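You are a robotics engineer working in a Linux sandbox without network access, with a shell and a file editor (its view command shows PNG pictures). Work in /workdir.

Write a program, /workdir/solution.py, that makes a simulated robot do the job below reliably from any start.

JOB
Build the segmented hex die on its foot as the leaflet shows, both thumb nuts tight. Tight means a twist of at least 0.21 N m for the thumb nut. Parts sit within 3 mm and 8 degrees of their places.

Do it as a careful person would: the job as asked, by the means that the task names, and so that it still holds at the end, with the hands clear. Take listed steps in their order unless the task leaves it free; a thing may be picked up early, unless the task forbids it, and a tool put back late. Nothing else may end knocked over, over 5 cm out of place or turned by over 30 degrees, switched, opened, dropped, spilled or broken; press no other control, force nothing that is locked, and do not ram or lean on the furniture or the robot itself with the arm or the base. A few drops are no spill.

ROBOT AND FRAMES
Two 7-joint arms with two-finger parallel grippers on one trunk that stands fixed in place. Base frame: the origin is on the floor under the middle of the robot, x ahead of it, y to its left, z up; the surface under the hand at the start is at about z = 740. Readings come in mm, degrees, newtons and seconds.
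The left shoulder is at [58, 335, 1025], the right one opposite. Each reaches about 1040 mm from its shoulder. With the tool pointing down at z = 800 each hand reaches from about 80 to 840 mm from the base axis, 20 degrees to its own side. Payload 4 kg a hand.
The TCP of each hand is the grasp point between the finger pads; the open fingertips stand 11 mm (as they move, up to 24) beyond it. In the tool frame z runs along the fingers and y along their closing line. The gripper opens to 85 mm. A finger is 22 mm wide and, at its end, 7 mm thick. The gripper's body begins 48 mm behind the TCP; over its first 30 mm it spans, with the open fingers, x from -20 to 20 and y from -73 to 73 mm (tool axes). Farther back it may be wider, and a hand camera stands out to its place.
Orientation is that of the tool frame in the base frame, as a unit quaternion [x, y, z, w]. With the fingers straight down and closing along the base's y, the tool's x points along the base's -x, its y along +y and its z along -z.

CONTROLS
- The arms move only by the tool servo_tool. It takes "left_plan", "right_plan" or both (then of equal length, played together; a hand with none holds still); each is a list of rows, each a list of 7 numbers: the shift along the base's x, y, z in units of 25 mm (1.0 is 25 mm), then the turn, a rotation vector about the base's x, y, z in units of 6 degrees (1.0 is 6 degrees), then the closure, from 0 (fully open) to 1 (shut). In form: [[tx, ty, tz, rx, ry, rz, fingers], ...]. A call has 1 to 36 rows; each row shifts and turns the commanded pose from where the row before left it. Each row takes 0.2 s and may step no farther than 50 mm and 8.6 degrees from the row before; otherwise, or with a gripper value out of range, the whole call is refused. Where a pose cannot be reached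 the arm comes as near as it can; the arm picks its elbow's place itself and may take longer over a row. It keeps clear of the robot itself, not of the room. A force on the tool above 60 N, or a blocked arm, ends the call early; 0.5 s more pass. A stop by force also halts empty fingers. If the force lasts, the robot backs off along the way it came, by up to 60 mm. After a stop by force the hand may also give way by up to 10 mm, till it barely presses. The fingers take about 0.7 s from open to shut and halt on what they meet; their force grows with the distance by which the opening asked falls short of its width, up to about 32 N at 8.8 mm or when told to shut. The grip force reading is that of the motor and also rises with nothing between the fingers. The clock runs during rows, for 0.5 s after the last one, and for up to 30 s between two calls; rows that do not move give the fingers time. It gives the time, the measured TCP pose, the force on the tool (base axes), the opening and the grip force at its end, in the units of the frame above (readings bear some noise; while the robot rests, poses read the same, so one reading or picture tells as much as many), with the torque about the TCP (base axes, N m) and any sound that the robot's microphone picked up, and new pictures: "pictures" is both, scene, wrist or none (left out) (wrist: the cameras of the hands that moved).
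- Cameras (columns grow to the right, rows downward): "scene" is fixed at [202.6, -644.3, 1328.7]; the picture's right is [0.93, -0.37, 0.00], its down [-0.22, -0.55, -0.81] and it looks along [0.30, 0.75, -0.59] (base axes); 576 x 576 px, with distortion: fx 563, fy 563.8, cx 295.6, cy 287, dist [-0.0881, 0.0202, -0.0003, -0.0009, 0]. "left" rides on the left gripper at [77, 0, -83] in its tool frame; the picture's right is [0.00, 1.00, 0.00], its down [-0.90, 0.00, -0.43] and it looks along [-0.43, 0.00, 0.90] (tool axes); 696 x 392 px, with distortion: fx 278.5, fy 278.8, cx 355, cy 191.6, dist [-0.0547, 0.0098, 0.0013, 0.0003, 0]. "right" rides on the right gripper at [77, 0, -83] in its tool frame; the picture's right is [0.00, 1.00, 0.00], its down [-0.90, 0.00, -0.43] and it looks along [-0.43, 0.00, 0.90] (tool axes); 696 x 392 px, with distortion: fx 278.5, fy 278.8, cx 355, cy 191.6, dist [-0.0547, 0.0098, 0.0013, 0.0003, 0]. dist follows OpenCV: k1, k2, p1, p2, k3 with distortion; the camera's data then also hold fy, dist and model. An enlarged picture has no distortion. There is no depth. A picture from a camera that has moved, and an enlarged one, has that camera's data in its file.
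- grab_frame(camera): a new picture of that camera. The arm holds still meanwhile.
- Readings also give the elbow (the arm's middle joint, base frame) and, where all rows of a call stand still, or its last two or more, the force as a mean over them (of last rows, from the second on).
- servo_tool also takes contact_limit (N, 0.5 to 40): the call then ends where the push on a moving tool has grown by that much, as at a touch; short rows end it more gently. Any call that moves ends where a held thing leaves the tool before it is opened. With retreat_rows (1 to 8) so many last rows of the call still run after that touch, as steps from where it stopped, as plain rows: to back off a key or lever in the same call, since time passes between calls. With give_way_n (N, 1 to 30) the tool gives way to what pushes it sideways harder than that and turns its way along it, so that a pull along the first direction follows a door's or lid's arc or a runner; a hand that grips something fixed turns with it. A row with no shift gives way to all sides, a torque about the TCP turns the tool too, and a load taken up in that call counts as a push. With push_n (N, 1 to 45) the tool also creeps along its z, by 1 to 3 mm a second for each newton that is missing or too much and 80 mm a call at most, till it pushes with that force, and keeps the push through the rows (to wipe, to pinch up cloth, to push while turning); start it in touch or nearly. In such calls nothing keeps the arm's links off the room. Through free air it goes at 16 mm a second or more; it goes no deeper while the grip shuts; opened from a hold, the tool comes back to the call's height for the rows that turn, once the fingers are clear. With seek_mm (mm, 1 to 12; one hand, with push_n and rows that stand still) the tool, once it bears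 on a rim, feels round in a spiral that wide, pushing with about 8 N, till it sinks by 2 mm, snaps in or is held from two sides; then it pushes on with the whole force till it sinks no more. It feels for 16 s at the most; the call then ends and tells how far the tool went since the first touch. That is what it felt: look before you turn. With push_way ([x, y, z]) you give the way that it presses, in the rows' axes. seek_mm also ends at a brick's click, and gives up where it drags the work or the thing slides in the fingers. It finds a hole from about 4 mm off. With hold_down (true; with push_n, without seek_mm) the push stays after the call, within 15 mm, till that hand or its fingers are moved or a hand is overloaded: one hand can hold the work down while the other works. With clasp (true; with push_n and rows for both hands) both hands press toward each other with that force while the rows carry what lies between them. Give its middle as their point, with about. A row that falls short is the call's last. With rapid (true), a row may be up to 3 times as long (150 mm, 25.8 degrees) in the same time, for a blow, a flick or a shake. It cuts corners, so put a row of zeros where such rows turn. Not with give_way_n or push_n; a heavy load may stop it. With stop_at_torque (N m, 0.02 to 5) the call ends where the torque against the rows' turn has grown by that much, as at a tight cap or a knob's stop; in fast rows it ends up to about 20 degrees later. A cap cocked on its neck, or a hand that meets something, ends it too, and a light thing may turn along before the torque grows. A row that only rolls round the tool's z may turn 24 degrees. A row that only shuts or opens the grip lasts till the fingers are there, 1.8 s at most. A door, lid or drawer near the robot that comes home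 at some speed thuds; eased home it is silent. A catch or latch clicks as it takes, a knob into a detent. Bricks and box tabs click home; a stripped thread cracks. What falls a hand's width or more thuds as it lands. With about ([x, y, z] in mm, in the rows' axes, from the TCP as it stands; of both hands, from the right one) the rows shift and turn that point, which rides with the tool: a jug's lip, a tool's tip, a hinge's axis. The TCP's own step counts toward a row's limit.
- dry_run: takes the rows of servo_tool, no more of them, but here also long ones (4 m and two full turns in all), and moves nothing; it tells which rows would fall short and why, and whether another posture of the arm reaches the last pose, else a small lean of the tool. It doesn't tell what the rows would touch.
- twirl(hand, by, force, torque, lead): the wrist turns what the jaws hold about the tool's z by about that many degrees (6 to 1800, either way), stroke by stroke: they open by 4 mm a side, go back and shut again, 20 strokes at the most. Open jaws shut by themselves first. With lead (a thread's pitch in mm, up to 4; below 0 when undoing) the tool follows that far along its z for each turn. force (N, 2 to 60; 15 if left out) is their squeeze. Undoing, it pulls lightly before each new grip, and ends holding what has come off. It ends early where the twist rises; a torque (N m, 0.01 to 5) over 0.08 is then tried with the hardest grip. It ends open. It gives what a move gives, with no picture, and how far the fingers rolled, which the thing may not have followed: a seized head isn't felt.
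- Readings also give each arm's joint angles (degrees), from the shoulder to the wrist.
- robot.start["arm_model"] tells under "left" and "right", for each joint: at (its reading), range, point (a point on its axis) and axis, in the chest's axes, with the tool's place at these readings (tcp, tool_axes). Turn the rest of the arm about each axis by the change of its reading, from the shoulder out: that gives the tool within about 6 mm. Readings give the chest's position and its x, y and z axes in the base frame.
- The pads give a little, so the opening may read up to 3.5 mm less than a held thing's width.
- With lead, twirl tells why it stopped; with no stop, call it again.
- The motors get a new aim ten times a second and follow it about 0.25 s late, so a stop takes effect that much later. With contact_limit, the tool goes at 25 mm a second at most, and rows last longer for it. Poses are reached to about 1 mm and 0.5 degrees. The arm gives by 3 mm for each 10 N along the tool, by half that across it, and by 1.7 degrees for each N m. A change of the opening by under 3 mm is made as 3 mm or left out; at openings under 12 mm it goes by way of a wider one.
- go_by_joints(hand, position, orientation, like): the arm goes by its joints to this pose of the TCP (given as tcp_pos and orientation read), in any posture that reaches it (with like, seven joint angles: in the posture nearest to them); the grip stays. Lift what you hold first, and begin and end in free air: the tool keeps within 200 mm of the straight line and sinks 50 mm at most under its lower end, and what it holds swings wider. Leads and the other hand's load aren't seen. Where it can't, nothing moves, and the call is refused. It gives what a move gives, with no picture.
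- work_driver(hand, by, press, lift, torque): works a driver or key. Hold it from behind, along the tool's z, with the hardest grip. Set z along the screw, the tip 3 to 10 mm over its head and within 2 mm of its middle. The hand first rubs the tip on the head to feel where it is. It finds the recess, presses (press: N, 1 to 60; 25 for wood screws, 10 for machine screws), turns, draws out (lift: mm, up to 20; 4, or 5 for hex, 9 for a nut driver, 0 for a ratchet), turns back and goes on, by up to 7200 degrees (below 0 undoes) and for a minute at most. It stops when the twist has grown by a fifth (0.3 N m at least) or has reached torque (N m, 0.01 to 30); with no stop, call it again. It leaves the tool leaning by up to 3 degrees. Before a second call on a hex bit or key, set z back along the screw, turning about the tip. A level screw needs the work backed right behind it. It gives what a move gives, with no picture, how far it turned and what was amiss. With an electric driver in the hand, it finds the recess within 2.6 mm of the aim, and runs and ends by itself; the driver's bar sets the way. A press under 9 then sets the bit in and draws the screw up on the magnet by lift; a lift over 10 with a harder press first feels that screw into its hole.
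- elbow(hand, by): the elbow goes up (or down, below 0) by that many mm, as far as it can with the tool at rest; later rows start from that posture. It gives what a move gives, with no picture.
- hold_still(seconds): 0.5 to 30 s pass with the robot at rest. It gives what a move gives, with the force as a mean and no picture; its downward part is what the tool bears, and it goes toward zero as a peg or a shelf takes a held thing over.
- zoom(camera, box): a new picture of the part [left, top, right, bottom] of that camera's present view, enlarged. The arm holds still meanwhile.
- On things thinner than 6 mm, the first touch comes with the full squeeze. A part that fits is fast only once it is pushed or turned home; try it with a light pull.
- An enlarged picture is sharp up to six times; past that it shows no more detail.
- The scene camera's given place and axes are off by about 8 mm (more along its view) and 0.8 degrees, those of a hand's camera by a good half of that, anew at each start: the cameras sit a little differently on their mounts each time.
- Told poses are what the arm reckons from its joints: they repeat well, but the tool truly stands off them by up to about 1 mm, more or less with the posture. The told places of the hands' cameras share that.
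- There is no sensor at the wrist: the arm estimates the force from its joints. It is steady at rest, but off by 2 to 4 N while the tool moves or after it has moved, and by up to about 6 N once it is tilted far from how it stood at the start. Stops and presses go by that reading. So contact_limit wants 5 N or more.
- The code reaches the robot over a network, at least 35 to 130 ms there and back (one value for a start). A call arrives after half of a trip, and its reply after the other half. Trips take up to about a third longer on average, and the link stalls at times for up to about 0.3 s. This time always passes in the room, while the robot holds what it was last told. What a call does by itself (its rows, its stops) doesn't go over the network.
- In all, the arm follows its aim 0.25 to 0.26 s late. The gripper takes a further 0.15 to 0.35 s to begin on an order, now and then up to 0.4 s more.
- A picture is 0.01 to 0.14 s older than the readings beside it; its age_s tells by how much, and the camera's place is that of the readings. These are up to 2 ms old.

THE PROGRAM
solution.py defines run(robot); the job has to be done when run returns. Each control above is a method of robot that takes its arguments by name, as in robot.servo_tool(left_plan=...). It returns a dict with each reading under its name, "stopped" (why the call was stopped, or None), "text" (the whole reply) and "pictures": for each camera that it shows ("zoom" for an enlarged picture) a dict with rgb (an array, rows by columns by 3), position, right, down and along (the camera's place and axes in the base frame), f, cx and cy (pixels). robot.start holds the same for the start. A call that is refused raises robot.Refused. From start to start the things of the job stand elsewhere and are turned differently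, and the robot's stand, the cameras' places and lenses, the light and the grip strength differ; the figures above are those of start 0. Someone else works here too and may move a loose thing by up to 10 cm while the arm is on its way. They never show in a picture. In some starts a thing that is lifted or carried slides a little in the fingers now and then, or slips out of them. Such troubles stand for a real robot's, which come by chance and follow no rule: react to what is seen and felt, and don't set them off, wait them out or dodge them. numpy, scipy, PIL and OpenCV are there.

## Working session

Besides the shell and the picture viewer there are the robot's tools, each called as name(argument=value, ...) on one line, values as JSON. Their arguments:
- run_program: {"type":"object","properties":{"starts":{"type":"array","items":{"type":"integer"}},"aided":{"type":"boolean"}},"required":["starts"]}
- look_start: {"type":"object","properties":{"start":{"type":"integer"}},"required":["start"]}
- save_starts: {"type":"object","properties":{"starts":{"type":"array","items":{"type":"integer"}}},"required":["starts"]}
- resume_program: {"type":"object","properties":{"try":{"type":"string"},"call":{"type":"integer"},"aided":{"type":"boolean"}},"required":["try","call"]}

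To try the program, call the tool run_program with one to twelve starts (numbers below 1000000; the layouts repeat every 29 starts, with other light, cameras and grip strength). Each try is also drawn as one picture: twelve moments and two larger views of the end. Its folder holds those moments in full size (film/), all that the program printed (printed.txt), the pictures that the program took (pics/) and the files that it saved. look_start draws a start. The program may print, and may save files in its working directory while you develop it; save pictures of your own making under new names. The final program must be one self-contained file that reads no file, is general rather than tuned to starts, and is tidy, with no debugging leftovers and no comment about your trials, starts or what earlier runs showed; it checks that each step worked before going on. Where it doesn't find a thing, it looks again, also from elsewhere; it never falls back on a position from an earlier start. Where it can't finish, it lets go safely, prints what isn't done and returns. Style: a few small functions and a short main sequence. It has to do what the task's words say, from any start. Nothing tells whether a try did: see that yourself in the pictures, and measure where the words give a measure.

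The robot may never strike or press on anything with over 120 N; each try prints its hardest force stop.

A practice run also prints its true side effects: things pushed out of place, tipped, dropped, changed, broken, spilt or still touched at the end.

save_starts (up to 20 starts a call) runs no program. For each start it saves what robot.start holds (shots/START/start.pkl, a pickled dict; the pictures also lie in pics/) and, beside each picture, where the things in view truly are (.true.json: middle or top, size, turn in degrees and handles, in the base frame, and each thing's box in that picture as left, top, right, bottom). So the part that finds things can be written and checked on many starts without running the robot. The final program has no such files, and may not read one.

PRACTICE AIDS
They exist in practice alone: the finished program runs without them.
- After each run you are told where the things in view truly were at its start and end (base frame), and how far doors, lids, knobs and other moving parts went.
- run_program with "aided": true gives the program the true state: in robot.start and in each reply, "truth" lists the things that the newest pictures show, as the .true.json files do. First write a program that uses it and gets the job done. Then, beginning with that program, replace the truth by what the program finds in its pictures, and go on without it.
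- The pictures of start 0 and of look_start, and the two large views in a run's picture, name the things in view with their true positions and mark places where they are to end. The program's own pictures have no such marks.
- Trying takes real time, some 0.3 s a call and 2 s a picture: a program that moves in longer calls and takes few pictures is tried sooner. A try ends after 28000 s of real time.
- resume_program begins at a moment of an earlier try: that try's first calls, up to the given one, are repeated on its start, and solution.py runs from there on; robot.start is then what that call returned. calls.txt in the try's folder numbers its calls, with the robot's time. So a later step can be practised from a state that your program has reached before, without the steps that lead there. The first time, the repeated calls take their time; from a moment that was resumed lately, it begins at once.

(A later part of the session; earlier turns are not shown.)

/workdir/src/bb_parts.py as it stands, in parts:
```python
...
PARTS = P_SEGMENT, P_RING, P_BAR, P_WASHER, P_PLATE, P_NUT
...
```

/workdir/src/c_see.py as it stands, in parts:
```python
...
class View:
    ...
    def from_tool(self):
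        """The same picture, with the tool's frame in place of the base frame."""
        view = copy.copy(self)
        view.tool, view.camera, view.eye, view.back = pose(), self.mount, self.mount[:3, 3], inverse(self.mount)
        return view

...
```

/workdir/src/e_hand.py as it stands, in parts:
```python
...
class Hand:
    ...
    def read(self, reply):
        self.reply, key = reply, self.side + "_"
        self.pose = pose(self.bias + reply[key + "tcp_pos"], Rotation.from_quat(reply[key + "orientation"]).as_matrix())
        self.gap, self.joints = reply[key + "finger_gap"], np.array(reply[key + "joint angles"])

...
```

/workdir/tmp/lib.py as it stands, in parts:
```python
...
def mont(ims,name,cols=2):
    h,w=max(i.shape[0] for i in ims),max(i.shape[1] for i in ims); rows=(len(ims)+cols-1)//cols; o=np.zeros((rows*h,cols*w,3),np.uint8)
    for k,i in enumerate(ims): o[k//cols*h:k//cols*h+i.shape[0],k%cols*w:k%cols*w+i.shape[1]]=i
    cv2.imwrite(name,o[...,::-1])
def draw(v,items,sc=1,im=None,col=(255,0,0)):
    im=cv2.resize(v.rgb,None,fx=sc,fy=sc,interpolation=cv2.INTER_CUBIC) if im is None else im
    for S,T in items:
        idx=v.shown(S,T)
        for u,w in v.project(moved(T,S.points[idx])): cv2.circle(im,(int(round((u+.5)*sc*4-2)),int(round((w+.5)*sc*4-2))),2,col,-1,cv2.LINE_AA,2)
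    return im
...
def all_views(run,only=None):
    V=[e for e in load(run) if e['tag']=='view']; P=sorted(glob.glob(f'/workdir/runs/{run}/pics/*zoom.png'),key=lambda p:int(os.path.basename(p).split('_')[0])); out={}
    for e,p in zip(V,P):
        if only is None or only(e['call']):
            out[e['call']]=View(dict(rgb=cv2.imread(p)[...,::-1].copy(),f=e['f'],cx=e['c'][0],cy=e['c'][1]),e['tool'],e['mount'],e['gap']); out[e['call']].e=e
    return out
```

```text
truly, at the start (base frame, mm): carbide segment middle [424.0, -213.0, 770.0], turned 95.0 degrees; carbide segment middle [562.0, -172.0, 770.0], turned -162.0 degrees; carbide segment middle [343.0, 49.0, 770.0], turned 82.0 degrees; carbide segment middle [352.0, 143.0, 770.0], turned 92.0 degrees; carbide segment middle [549.0, 46.0, 770.0], turned -113.0 degrees; carbide segment middle [457.0, -59.0, 770.0], turned -97.0 degrees; stress ring middle [380.0, 195.0, 765.0], turned -90.0 degrees; hexagon setting bar middle [353.0, -164.0, 782.0], turned -110.0 degrees; face washer middle [351.0, 357.0, 754.0], turned -124.0 degrees; clamp plate middle [543.0, 260.0, 764.0], turned -90.0 degrees; thumb nut middle [381.0, -3.0, 760.0], turned -15.0 degrees; thumb nut middle [415.0, 360.0, 750.0], turned 10.0 degrees; die foot middle [455.0, 60.0, 794.0], turned -90.0 degrees; hex die board middle [455.0, 60.0, 750.0], turned -90.0 degrees; hex die leaflet middle [742.0, 160.0, 873.0], turned -88.0 degrees
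truly, at the end (base frame, mm): carbide segment middle [424.0, -213.0, 770.0], turned 95.0 degrees; carbide segment middle [562.0, -172.0, 770.0], turned -162.0 degrees; carbide segment middle [343.0, 49.0, 770.0], turned 82.0 degrees; carbide segment middle [352.0, 143.0, 770.0], turned 92.0 degrees; carbide segment middle [549.0, 46.0, 770.0], turned -113.0 degrees; carbide segment middle [457.0, -59.0, 770.0], turned -97.0 degrees; stress ring middle [380.0, 195.0, 765.0], turned -90.0 degrees; hexagon setting bar middle [353.0, -164.0, 782.0], turned -110.0 degrees; face washer middle [351.0, 358.0, 753.0], turned -124.0 degrees; clamp plate middle [455.0, 60.0, 818.0], turned -90.0 degrees; thumb nut middle [381.0, -3.0, 760.0], turned -15.0 degrees; thumb nut middle [455.0, 110.0, 830.0], turned -93.0 degrees; die foot middle [455.0, 60.0, 794.0], turned -91.0 degrees; hex die board middle [455.0, 60.0, 750.0], turned -90.0 degrees; hex die leaflet middle [742.0, 160.0, 873.0], turned -88.0 degrees; cloth middle [576.0, -620.0, 761.0], its own corners [[486.0, -705.0, 750.0], [486.0, -599.0, 747.0], [654.0, -615.0, 741.0], [588.0, -723.0, 746.0]], 23% lying open
 'yaw': -89.0, 'tilt': 0, 'foot_top_z': [822.0, 838.0]})
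[171] nut 7 [-0.03 -0.2  22.21] (0.60 0.00 -0.90) (-0.16 -0.19 0.09) 27.70 39.80 -53.60 None (((455.00 110.00 830.00) None))
[172] nut 7 [-0.33  0.8  20.81] (0.10 2.90 -1.80) (0.14 -0.06 0.02) 27.70 40.10 -1.30 None (((456.00 110.00 830.00) None))
[173] nut 7 [-0.93 -0.5  22.71] (-1.20 0.40 1.10) (-0.07 0.03 0.25) 27.70 39.90 68.80 None (((456.00 110.00 830.00) None))
[174] nut end 7 [ 0.27  0.5  22.41] (1.60 2.50 0.60) (0.01 -0.08 0.28) 27.70 39.30 160.30 None ({'name': 'thumb nut', 'centre': [456.0, 110.0, 830.0], 'size': [28.0, 28.0, 16.0], 'yaw': -90.0, 'tilt': 0, 'foot_top_z': [822.0, 838.0]})
[179] nut 8 [-0.03 -0.6  22.71] (0.20 -1.40 3.50) (0.24 0.07 -0.05) 28.00 39.70 -53.90 None (((456.00 110.00 830.00) None))
[180] nut 8 [-0.13  0.5  20.91] (0.60 1.30 -1.20) (0.30 -0.09 0.06) 27.70 39.70 -2.10 None (((456.00 110.00 830.00) None))
[181] nut 8 [-1.73 -1.1  23.41] (-2.30 1.10 1.40) (-0.01 0.00 0.37) 27.70 39.70 65.70 None (((456.00 110.00 830.00) None))
[182] nut end 8 [ 0.67 -0.7  23.31] (1.00 2.10 1.20) (0.03 -0.08 0.30) 27.70 39.90 160.60 None ({'name': 'thumb nut', 'centre': [456.0, 110.0, 830.0], 'size': [28.0, 28.0, 16.0], 'yaw': -92.0, 'tilt': 0, 'foot_top_z': [822.0, 838.0]})
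[187] nut 9 [ 0.27 -0.2  22.31] (1.80 0.80 -1.30) (-0.09 -0.02 0.22) 28.00 40.10 -50.20 None (((456.00 110.00 830.00) None))
[188] nut 9 [ 0.07  0.4  20.61] (3.00 2.00 -1.30) (0.29 -0.09 -0.08) 28.00 40.10 3.40 None (((456.00 110.00 830.00) None))
[189] nut 9 [-1.43 -0.8  23.41] (-1.60 0.70 0.90) (-0.11 0.09 0.22) 27.70 40.00 68.90 None (((455.00 110.00 830.00) None))
[190] nut end 9 [ 0.47 -0.3  22.91] (2.10 2.90 1.10) (-0.11 0.09 0.15) 27.70 39.80 160.50 None ({'name': 'thumb nut', 'centre': [455.0, 110.0, 830.0], 'size': [28.0, 28.0, 16.0], 'yaw': -93.0, 'tilt': 0, 'foot_top_z': [822.0, 838.0]})
[197] sits thumb nut 0.58 [ 0.4  -0.05  0.43] 0.82
== call 197 step 0 clock 511.1 real 1124 cpu 73
Traceback (most recent call last):
  File "solution.py", line 1490, in run
    try: _run(Proxy(robot))
         ~~~~^^^^^^^^^^^^^^
  File "solution.py", line 1433, in run
    assemble(bench, hands)
    ~~~~~~~~^^^^^^^^^^^^^^
  File "solution.py", line 1418, in assemble
    step = snapshot(bench, hands, step)  #D
  File "solution.py", line 1455, in snapshot
    if time.time()-T0>CAP: raise SystemError('time cap')
                           ^^^^^^^^^^^^^^^^^^^^^^^^^^^^^
SystemError: time cap

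end real 1124 cpu 73 calls 197

start 17: the program ran to its end; ended at 370 s after 155 calls; force stops 0; side effects: none; picture: runs/009_start17/film.png
truly, at the start (base frame, mm): carbide segment middle [536.0, -368.0, 770.0], turned -81.0 degrees; carbide segment middle [602.0, -109.0, 770.0], turned -56.0 degrees; carbide segment middle [516.0, -310.0, 770.0], turned -83.0 degrees; carbide segment middle [536.0, 12.0, 770.0], turned 84.0 degrees; carbide segment middle [354.0, -327.0, 747.0], turned 142.0 degrees; carbide segment middle [597.0, -400.0, 770.0], turned 151.0 degrees; stress ring middle [514.0, 109.0, 765.0], turned -21.0 degrees; hexagon setting bar middle [587.0, -241.0, 782.0], turned 59.0 degrees; face washer middle [372.0, -92.0, 755.0], turned 35.0 degrees; clamp plate middle [593.0, 60.0, 764.0], turned -90.0 degrees; thumb nut middle [360.0, -25.0, 751.0], turned -132.0 degrees; thumb nut middle [395.0, -160.0, 760.0], turned -171.0 degrees; die foot middle [505.0, -140.0, 794.0], turned -90.0 degrees; hex die board middle [505.0, -140.0, 750.0], turned -90.0 degrees
truly, at the end (base frame, mm): carbide segment middle [536.0, -368.0, 770.0], turned -81.0 degrees; carbide segment middle [602.0, -109.0, 770.0], turned -56.0 degrees; carbide segment middle [516.0, -310.0, 770.0], turned -83.0 degrees; carbide segment middle [536.0, 12.0, 770.0], turned 84.0 degrees; carbide segment middle [505.0, -157.0, 786.0], turned -90.0 degrees; carbide segment middle [520.0, -131.0, 786.0], turned 30.0 degrees; stress ring middle [514.0, 109.0, 765.0], turned -21.0 degrees; hexagon setting bar middle [587.0, -241.0, 782.0], turned 59.0 degrees; face washer middle [372.0, -92.0, 755.0], turned 35.0 degrees; clamp plate middle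 [593.0, 60.0, 764.0], turned -90.0 degrees; thumb nut middle [398.0, 40.0, 760.0], turned 155.0 degrees; thumb nut middle [395.0, -160.0, 760.0], turned -171.0 degrees; die foot middle [505.0, -140.0, 794.0], turned -90.0 degrees; hex die board middle [505.0, -140.0, 750.0], turned -90.0 degrees; hex die leaflet middle [795.0, -38.0, 873.0], turned -95.0 degrees
. -0. -1.] [-1.   -0.02 -0.  ]) False)
[67] last look (69.17 0.65) [ 0.44  0.07 -0.08]
[70] gripped 23.80 23.70 [ 0.47 -0.35 -0.1 ] 25.00
[72] load 0.72 [-0.21 -0.13 -0.22] [ 0.05 -0.25 -0.12] (81.09 70.79 70.68 71.01)
[76] load 0.84 [-0.18 -0.14  0.32] [0.29 0.37 0.43] (101.86 89.24 89.35 89.38)
[78] landed [-0.44 -0.2   0.45] [ 415.6  -319.9   769.88] 64.88
== call 80 step 0 clock 213.0 real 613 cpu 68
[85] close thumb nut 0.71 [360.25 -25.32 751.14] [-0.71 -0.01 -0.7 ] (right 12.68 ([-0. -0. -1.] [-0.71 -0.   -0.7 ]) False)
[88] last look (101.26 0.62) [-0.42 -0.08  0.26]
[91] gripped 28.10 27.40 [ 0.12 -0.1  -0.63] 4.46
[93] load 0.60 [ 0.7  -0.1  -0.35] [0.07 1.   0.19] (112.66 92.77 90.60 92.41)
[95] load 0.56 [ 0.01 -0.06 -0.16] [0.11 0.28 0.24] (97.73 80.77 81.56 81.44)
[97] landed [0.24 0.33 1.32] [397.14  40.08 759.88] 48.72
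== call 99 step 0 clock 254.3 real 672 cpu 70
[104] close segment 0.75 [ 415.8  -320.23  769.88] [-0.  0. -1.] (right 0.67 () False)
[107] last look (85.68 0.74) [0.3  0.23 0.04]
[110] gripped 13.50 13.60 [ 0.5   0.44 -0.57] 0.00
[112] load 0.87 [ 0.11  0.04 -0.29] [-0.43 -0.    0.14] (105.11 10.08 9.72 91.29)
[117] load 0.78 [-0.03  0.02 -0.02] [-0.05 -0.09 -0.01] (89.68 4.17 3.99 3.50)
[117] foot [ 0.02 -0.16 -0.07] (724.29 0.71)
[121] lowered segment [0.24 0.02 0.37] tips 23.23
[128] sits segment 0.81 [ 0.13 -0.31 -0.26] 0.33
== call 128 step 1 clock 309.9 real 748 cpu 71
[132] close segment 0.75 [ 597.48 -399.77  769.88] [ 0. -0. -1.] (right 0.72 () False)
[135] last look (91.23 0.77) [-0.37  0.31  0.02]
[138] gripped 13.50 13.60 [ 0.54 -0.31 -0.37] 0.00
[140] load 0.79 [ 0.16 -0.24 -0.71] [ 0.53 -0.22 -0.29] (91.13 78.60 78.21 11.39)
[144] load 0.79 [-0.22 -0.02  0.3 ] [ 0.04 -0.04  0.14] (91.55 10.66 10.70 -1.04)
[144] foot [-0.08  0.07  0.01] (569.10 0.72)
[148] lowered segment [ 0.26 -0.19  0.29] tips 23.33
[155] sits segment 0.71 [ 0.55 -0.05  0.59] 1.44
== call 155 step 2 clock 368.8 real 822 cpu 72
Traceback (most recent call last):
  File "solution.py", line 1490, in run
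    try: _run(Proxy(robot))
         ~~~~^^^^^^^^^^^^^^
  File "solution.py", line 1433, in run
    assemble(bench, hands)
    ~~~~~~~~^^^^^^^^^^^^^^
  File "solution.py", line 1418, in assemble
    step = snapshot(bench, hands, step)  #D
  File "solution.py", line 1455, in snapshot
    if time.time()-T0>CAP: raise SystemError('time cap')
                           ^^^^^^^^^^^^^^^^^^^^^^^^^^^^^
SystemError: time cap

end real 822 cpu 72 calls 155
```

```bash
cd /workdir; for s in 11 13 6; do echo start $s; grep -E '\] (nut|lowered)' runs/009_start$s/printed.txt | sed -E "s/\(\(\(.*//; s/\(\{'name.*'yaw': ([-0-9.]+).*foot_top_z': (.*)\}\)/yaw \1 \2/; s/None//" | awk 'NR<=34' | cut -c1-150; done; grep -h '^      ' runs/009_start*/trace.txt | cut -c1-200 | sed -E 's/[0-9.]+/N/g' | sort | uniq -c | sort -rn | head; tail -3 runs/009_start4/trace.txt | cut -c1-200; free -m
```

```text
start 11
[80] lowered clamp plate [-0.16  0.08  0.33] tips 38.76
[107] lowered thumb nut [0.16 0.03 7.99] tips 58.68
[112] nut 0 [-0.17  0.34 29.22] (0.20 -0.90 1.70) (0.35 0.00 0.22) 27.50 23.80 -104.70  
[113] nut 0 [ 0.93  0.14 28.52] (1.40 0.20 0.40) (0.19 -0.23 0.16) 27.50 23.70 -43.00  
[114] nut 0 [ 0.23 -0.46 28.32] (0.20 -1.40 0.00) (-0.04 -0.07 0.18) 27.50 23.80 34.80  
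[115] nut end 0 [-0.27  0.24 28.02] (0.60 -1.60 -0.30) (0.18 -0.03 0.19) 27.50 24.30 130.40  yaw 109.0 [828.0, 844.0]
[120] nut 1 [-0.07  0.14 28.52] (-0.70 0.30 1.60) (0.10 -0.06 0.31) 28.10 23.70 -80.50  
[121] nut 1 [ 0.13  0.04 27.82] (1.70 -0.80 1.10) (0.26 0.14 0.27) 28.10 23.80 -22.40  
[122] nut 1 [ 0.03  0.04 27.62] (-1.80 0.00 0.30) (0.17 -0.21 0.18) 28.10 24.00 55.90  
[123] nut end 1 [ 0.13  0.24 27.32] (0.40 -1.60 0.20) (0.36 0.19 0.27) 28.10 23.80 157.10  yaw 149.0 [827.0, 843.0]
[128] nut 2 [-0.07 -0.16 27.12] (-1.30 0.60 2.50) (-0.07 -0.31 0.25) 28.10 24.20 -72.90  
[129] nut 2 [ 0.03  0.04 26.42] (0.50 -0.30 0.70) (0.17 0.11 0.20) 28.10 23.40 -13.50  
[130] nut 2 [-0.07  0.14 26.22] (0.20 -1.90 0.60) (0.33 0.04 0.20) 28.10 24.40 64.60  
[131] nut end 2 [ 0.03  0.24 25.92] (1.10 -2.00 -0.90) (0.20 0.16 0.23) 28.10 23.50 160.90  yaw -170.0 [826.0, 842.0]
[136] nut 3 [-0.27 -0.16 26.32] (-0.20 -1.90 3.10) (0.48 -0.04 0.21) 28.10 24.40 -71.50  
[137] nut 3 [-0.17  0.14 25.32] (0.70 -0.90 1.50) (0.23 0.10 0.40) 28.10 23.90 -11.40  
[138] nut 3 [ 0.03  0.14 25.02] (-1.10 -1.30 0.10) (0.24 -0.01 0.12) 28.10 23.70 65.10  
[139] nut end 3 [ 0.13  0.14 24.82] (-0.30 -1.10 -0.40) (0.24 -0.05 0.27) 28.10 23.60 161.70  yaw -131.0 [825.0, 841.0]
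[144] nut 4 [-0.17 -0.16 24.82] (-0.50 -1.30 -1.60) (0.25 0.03 0.35) 27.50 24.20 -73.00  
[145] nut 4 [ 0.13  0.44 24.12] (-1.10 -2.10 -0.60) (0.42 -0.09 0.34) 27.50 24.00 -13.60  
[146] nut 4 [ 0.13  0.44 23.82] (0.50 -1.40 0.30) (0.26 0.04 0.28) 27.50 23.70 65.40  
[147] nut end 4 [ 0.33  0.44 23.62] (0.70 -1.60 -0.20) (0.19 0.04 0.24) 27.50 23.70 160.20  yaw -92.0 [824.0, 840.0]
[152] nut 5 [ 0.03 -0.26 24.12] (0.50 -0.70 2.80) (0.25 0.23 0.23) 28.10 24.00 -74.60  
[153] nut 5 [-0.37  0.34 23.22] (0.20 -0.50 -0.10) (0.23 0.10 0.22) 28.10 23.20 -16.10  
[154] nut 5 [ 0.03  0.44 22.92] (0.50 -1.90 0.20) (0.27 0.08 0.31) 28.10 23.90 61.70  
[155] nut end 5 [ 0.13  0.14 22.72] (0.60 -2.10 0.40) (0.20 -0.09 0.22) 28.10 23.80 161.00  yaw -51.0 [823.0, 839.0]
[160] nut 6 [ 0.13 -0.36 22.82] (0.40 -0.60 2.40) (0.19 0.13 0.28) 28.10 23.70 -75.90  
[161] nut 6 [-0.67  0.54 22.02] (-0.30 -0.20 -0.10) (0.24 -0.02 0.18) 28.10 23.80 -18.30  
[162] nut 6 [ 0.23  0.44 21.92] (1.40 1.40 0.00) (0.07 0.01 0.29) 28.10 24.50 60.00  
[163] nut end 6 [ 0.33  0.14 22.62] (0.70 0.10 3.10) (0.12 0.01 0.30) 28.10 23.50 161.00  yaw 54.0 [822.0, 838.0]
[168] nut 7 [-0.17 -0.16 22.62] (0.40 -1.40 2.00) (0.30 0.11 0.29) 28.10 23.80 -74.50  
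[169] nut 7 [ 0.03  0.44 19.92] (1.20 -0.50 -3.10) (0.45 0.10 0.07) 28.10 23.60 -16.20  
[170] nut 7 [ 0.13 -0.86 25.02] (-1.00 -2.20 2.30) (0.26 0.00 0.42) 28.10 23.30 61.50  
[171] nut end 7 [ 0.73  0.24 23.92] (1.60 0.60 0.50) (0.28 -0.08 0.40) 28.10 23.00 161.10  yaw 52.0 [822.0, 838.0]
start 13
[84] lowered clamp plate [ 0.37 -0.18 -0.39] tips 38.79
[111] lowered thumb nut [0.14 0.81 8.56] tips 58.79
[116] nut 0 [-0.47 -0.75 30.02] (-0.80 0.50 0.50) (0.04 0.03 -0.13) 28.00 27.90 131.20  
[117] nut 0 [-0.27  0.65 29.52] (1.60 4.50 1.10) (-0.04 0.24 -0.12) 28.00 27.40 72.90  
[118] nut 0 [ 0.03  0.05 29.12] (1.90 4.00 2.50) (0.01 0.43 -0.16) 28.00 28.30 -5.80  
[119] nut end 0 [-0.87 -0.35 28.62] (-3.70 -1.20 1.60) (0.23 -0.16 -0.03) 28.00 28.00 -100.40  yaw 33.0 [828.0, 844.0]
[124] nut 1 [-0.17 -0.05 29.42] (-0.20 -0.40 2.90) (0.09 -0.07 -0.06) 28.00 27.60 74.30  
[125] nut 1 [-0.27 -0.25 28.72] (1.90 2.30 1.90) (0.31 0.42 -0.11) 28.00 28.40 17.70  
[126] nut 1 [-0.57 -0.25 28.22] (-2.60 3.70 1.10) (-0.11 -0.37 0.04) 28.00 28.00 -59.50  
[127] nut end 1 [-0.57  0.05 28.02] (-3.10 3.00 2.20) (-0.13 -0.12 -0.08) 28.00 27.10 -157.20  yaw 72.0 [827.0, 843.0]
[132] nut 2 [-0.07 -0.45 28.22] (-1.30 0.00 3.90) (0.10 -0.17 -0.04) 28.00 28.00 71.10  
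[133] nut 2 [-0.37 -0.15 27.62] (2.70 0.70 1.80) (0.38 0.39 -0.05) 28.00 27.90 14.40  
[134] nut 2 [-0.67  0.05 27.22] (0.80 3.40 2.50) (-0.02 0.26 -0.09) 28.00 27.70 -62.70  
[135] nut end 2 [-0.77  0.25 26.72] (0.00 2.10 0.40) (0.22 0.18 -0.08) 28.00 27.70 -160.80  yaw 111.0 [826.0, 842.0]
[140] nut 3 [ 0.23 -0.65 26.82] (1.10 1.60 2.00) (-0.08 0.08 -0.03) 27.60 28.10 70.80  
[141] nut 3 [-0.57 -0.45 26.02] (0.30 -1.10 0.10) (0.41 0.08 -0.09) 27.60 27.50 14.50  
[142] nut 3 [-0.77  0.55 25.72] (-1.50 1.90 0.70) (-0.02 0.15 -0.06) 27.60 27.80 -63.70  
[143] nut end 3 [-0.37  0.25 25.32] (1.10 2.30 0.80) (0.09 0.26 -0.05) 27.60 28.00 -160.70  yaw 150.0 [825.0, 841.0]
[148] nut 4 [ 0.43 -0.55 26.02] (0.70 0.80 3.20) (0.16 -0.11 -0.16) 28.00 27.60 70.80  
[149] nut 4 [-0.77 -0.65 25.32] (-1.60 0.70 2.90) (0.15 -0.17 -0.08) 28.00 27.60 13.80  
[150] nut 4 [-0.77  0.25 24.62] (-4.00 -0.60 1.70) (0.22 -0.02 -0.12) 28.00 28.50 -62.20  
[151] nut end 4 [-0.37  0.15 24.22] (0.50 2.50 0.70) (0.04 0.13 0.01) 28.00 27.60 -160.70  yaw -172.0 [824.0, 840.0]
[156] nut 5 [ 0.13 -0.55 24.92] (-0.70 0.40 2.90) (0.00 -0.09 -0.14) 27.60 28.30 66.90  
[157] nut 5 [-0.37 -0.45 24.12] (0.20 0.10 3.00) (-0.02 0.10 0.04) 27.60 28.20 9.00  
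[158] nut 5 [-0.77 -0.15 23.62] (-0.20 3.90 0.80) (0.04 0.11 -0.08) 27.60 28.00 -64.90  
[159] nut end 5 [-0.57  0.05 23.32] (-1.50 1.70 0.70) (0.12 -0.18 -0.02) 27.60 27.70 -161.00  yaw -132.0 [823.0, 839.0]
[164] nut 6 [ 0.13 -0.55 23.92] (-1.00 1.20 4.30) (-0.04 -0.09 -0.15) 28.00 27.90 66.60  
[165] nut 6 [-0.27 -0.35 23.32] (0.70 1.50 3.20) (0.29 0.17 -0.03) 28.00 27.70 8.90  
[166] nut 6 [-0.67 -0.25 22.82] (-0.30 4.20 2.80) (-0.18 0.11 -0.02) 28.00 27.50 -69.50  
[167] nut end 6 [-0.47 -0.25 23.72] (-2.60 2.60 2.30) (0.08 -0.26 0.12) 27.60 27.50 -160.30  yaw -27.0 [822.0, 838.0]
[172] nut 7 [ 0.73 -0.25 23.02] (2.10 2.00 1.60) (0.10 -0.17 -0.03) 28.00 27.70 70.60  
[173] nut 7 [-0.87 -1.35 21.42] (-1.60 -0.10 0.90) (-0.15 0.04 0.14) 28.00 27.90 14.20  
[174] nut 7 [ 0.43 -0.35 22.92] (2.60 0.60 1.40) (-0.02 0.23 -0.06) 28.00 27.80 -61.70  
[175] nut end 7 [-0.87 -0.15 22.22] (-1.10 0.80 1.80) (0.04 -0.03 0.15) 27.60 27.30 -160.50  yaw -29.0 [822.0, 838.0]
start 6
[84] lowered clamp plate [0.39 0.25 0.38] tips 38.68
[110] lowered thumb nut [0.22 0.1  8.07] tips 62.22
[115] nut 0 [-0.13 -0.4  29.51] (0.10 -0.50 1.00) (0.11 0.15 -0.04) 27.70 40.30 -112.00  
[116] nut 0 [-0.73  0.1  29.51] (-2.20 0.00 1.30) (0.14 0.14 0.03) 27.70 40.90 -60.60  
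[117] nut 0 [ 0.27  0.8  29.21] (-2.20 2.10 -0.30) (0.05 -0.08 -0.03) 27.70 39.90 18.90  
[118] nut end 0 [ 0.87  0.1  28.51] (3.80 0.80 -0.40) (-0.11 0.17 0.01) 27.70 39.70 119.70  yaw -23.0 [828.0, 844.0]
[123] nut 1 [ 0.07 -0.4  28.11] (1.60 0.60 -0.70) (-0.11 0.15 -0.03) 28.00 39.60 -53.90  
[124] nut 1 [-0.53  0.5  27.91] (-0.60 3.00 0.30) (0.08 -0.06 -0.02) 28.00 39.80 -0.80  
[125] nut 1 [ 0.37  0.9  27.71] (1.10 4.40 -1.10) (0.03 0.01 -0.02) 28.00 40.60 70.80  
[126] nut end 1 [-0.03  0.   27.51] (-2.00 -0.20 -0.30) (0.09 -0.04 -0.06) 28.00 39.60 160.20  yaw 16.0 [827.0, 843.0]
[131] nut 2 [-0.73 -0.4  27.31] (2.00 0.50 -0.30) (-0.07 0.27 -0.02) 27.70 39.70 -51.10  
[132] nut 2 [-0.93  0.6  26.91] (-3.50 1.50 -1.20) (0.40 -0.05 0.00) 27.70 39.40 2.40  
[133] nut 2 [ 0.17  0.9  26.61] (0.70 2.40 0.10) (0.11 0.27 0.03) 27.70 40.00 69.10  
[134] nut end 2 [ 0.27  0.   26.31] (2.50 0.70 -1.40) (0.00 -0.01 0.04) 27.70 39.90 161.60  yaw 55.0 [826.0, 842.0]
[139] nut 3 [-0.13  0.   26.51] (0.80 0.50 2.30) (-0.01 0.16 -0.07) 28.00 39.40 -49.20  
[140] nut 3 [-0.53  0.7  25.91] (-0.90 1.40 -0.50) (0.27 -0.05 -0.04) 28.00 39.30 5.40  
[141] nut 3 [ 0.27  0.8  25.81] (-1.20 2.20 -1.90) (0.15 0.03 -0.06) 28.00 39.90 61.20  
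[142] nut end 3 [ 0.17  0.3  25.31] (0.50 -1.00 0.90) (0.14 0.01 0.08) 28.00 39.50 160.60  yaw 94.0 [825.0, 841.0]
[147] nut 4 [-0.33 -0.3  25.61] (0.70 -0.90 2.00) (0.20 0.09 0.01) 27.70 39.50 -50.30  
[148] nut 4 [-0.63  0.9  25.21] (-1.80 3.40 1.70) (0.19 -0.10 -0.07) 27.70 39.80 2.80  
[149] nut 4 [ 0.37  0.7  24.81] (1.50 3.10 -0.40) (0.13 0.14 -0.02) 27.70 39.50 68.40  
[150] nut end 4 [ 0.47 -0.2  24.71] (2.00 -1.30 -0.70) (0.19 -0.06 -0.05) 27.70 39.60 161.20  yaw 133.0 [824.0, 840.0]
[155] nut 5 [-0.13 -0.3  23.91] (0.40 -1.70 3.20) (0.27 0.07 -0.01) 28.00 39.20 -52.30  
[156] nut 5 [-0.73  0.8  23.81] (-0.60 2.10 1.90) (0.23 0.15 0.04) 28.00 39.50 0.30  
[157] nut 5 [ 0.67  1.1  23.81] (-0.50 2.80 -0.50) (0.05 0.09 0.11) 28.00 39.50 68.80  
[158] nut end 5 [ 0.27 -0.2  23.31] (3.40 0.30 -1.30) (-0.05 0.34 -0.09) 28.00 39.70 161.50  yaw 173.0 [823.0, 839.0]
[163] nut 6 [-0.23 -0.2  23.11] (-0.40 0.70 0.80) (-0.28 -0.07 -0.05) 28.00 39.60 -52.60  
[164] nut 6 [-0.63  0.7  22.91] (-1.50 1.60 2.00) (0.34 0.03 0.07) 28.00 39.90 0.00  
[165] nut 6 [ 0.47  0.9  22.31] (0.00 2.10 -1.00) (0.06 -0.29 0.00) 28.00 39.30 69.60  
[166] nut end 6 [ 0.37  0.2  23.41] (2.60 0.30 1.20) (0.06 0.06 0.29) 28.00 40.40 161.10  yaw -89.0 [822.0, 838.0]
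[171] nut 7 [-0.03 -0.2  22.21] (0.60 0.00 -0.90) (-0.16 -0.19 0.09) 27.70 39.80 -53.60  
[172] nut 7 [-0.33  0.8  20.81] (0.10 2.90 -1.80) (0.14 -0.06 0.02) 27.70 40.10 -1.30  
[173] nut 7 [-0.93 -0.5  22.71] (-1.20 0.40 1.10) (-0.07 0.03 0.25) 27.70 39.90 68.80  
[174] nut end 7 [ 0.27  0.5  22.41] (1.60 2.50 0.60) (0.01 -0.08 0.28) 27.70 39.30 160.30  yaw -90.0 [822.0, 838.0]
      1       heard: thud
56 go_by_joints r rows1 d[0 0 0] c0.00 {'position': [402.83127868081266, 9.98100353264455, 1115.3832192447005]} -> [402.3, 10.1, 1115.0] F[-1.3, -1.2, 0.3] gap85.2 
59 go_by_joints r rows1 d[0 0 0] c0.00 {'position': [402.83127868081266, -250.01899646735546, 1115.3832192447005]} -> [402.6, -250.0, 1115.9] F[-2.4, 1.8, 0.4] gap85.2 
62 go_by_joints r rows1 d[0 0 0] c0.00 {'position': [508.83127868081266, -140.01899646735546, 1115.3832192447005]} -> [508.7, -140.1, 1115.2] F[-0.4, 0.7, 2.4] gap85.2 
               total        used        free      shared  buff/cache   available
Mem:            3984         341        3658          13         204        3643
Swap:              0           0           0
```

```bash
cd /workdir; python - <<'EOF'
exec(open('tmp/lib.py').read())
ims=[]
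for r,c in (('009_start0',120),('009_start0',125),('009_start5',73),('009_start8',104),('009_start8',124),('009_start12',76)):
    v=all_views(r,lambda k:k==c)[c]; k,T,w=v.e['load']; ims.append(draw(v.from_tool(),[(PARTS[k].shape,T)]))
mont(ims,'tmp/a.png')
EOF
```

```text
(no output)
```

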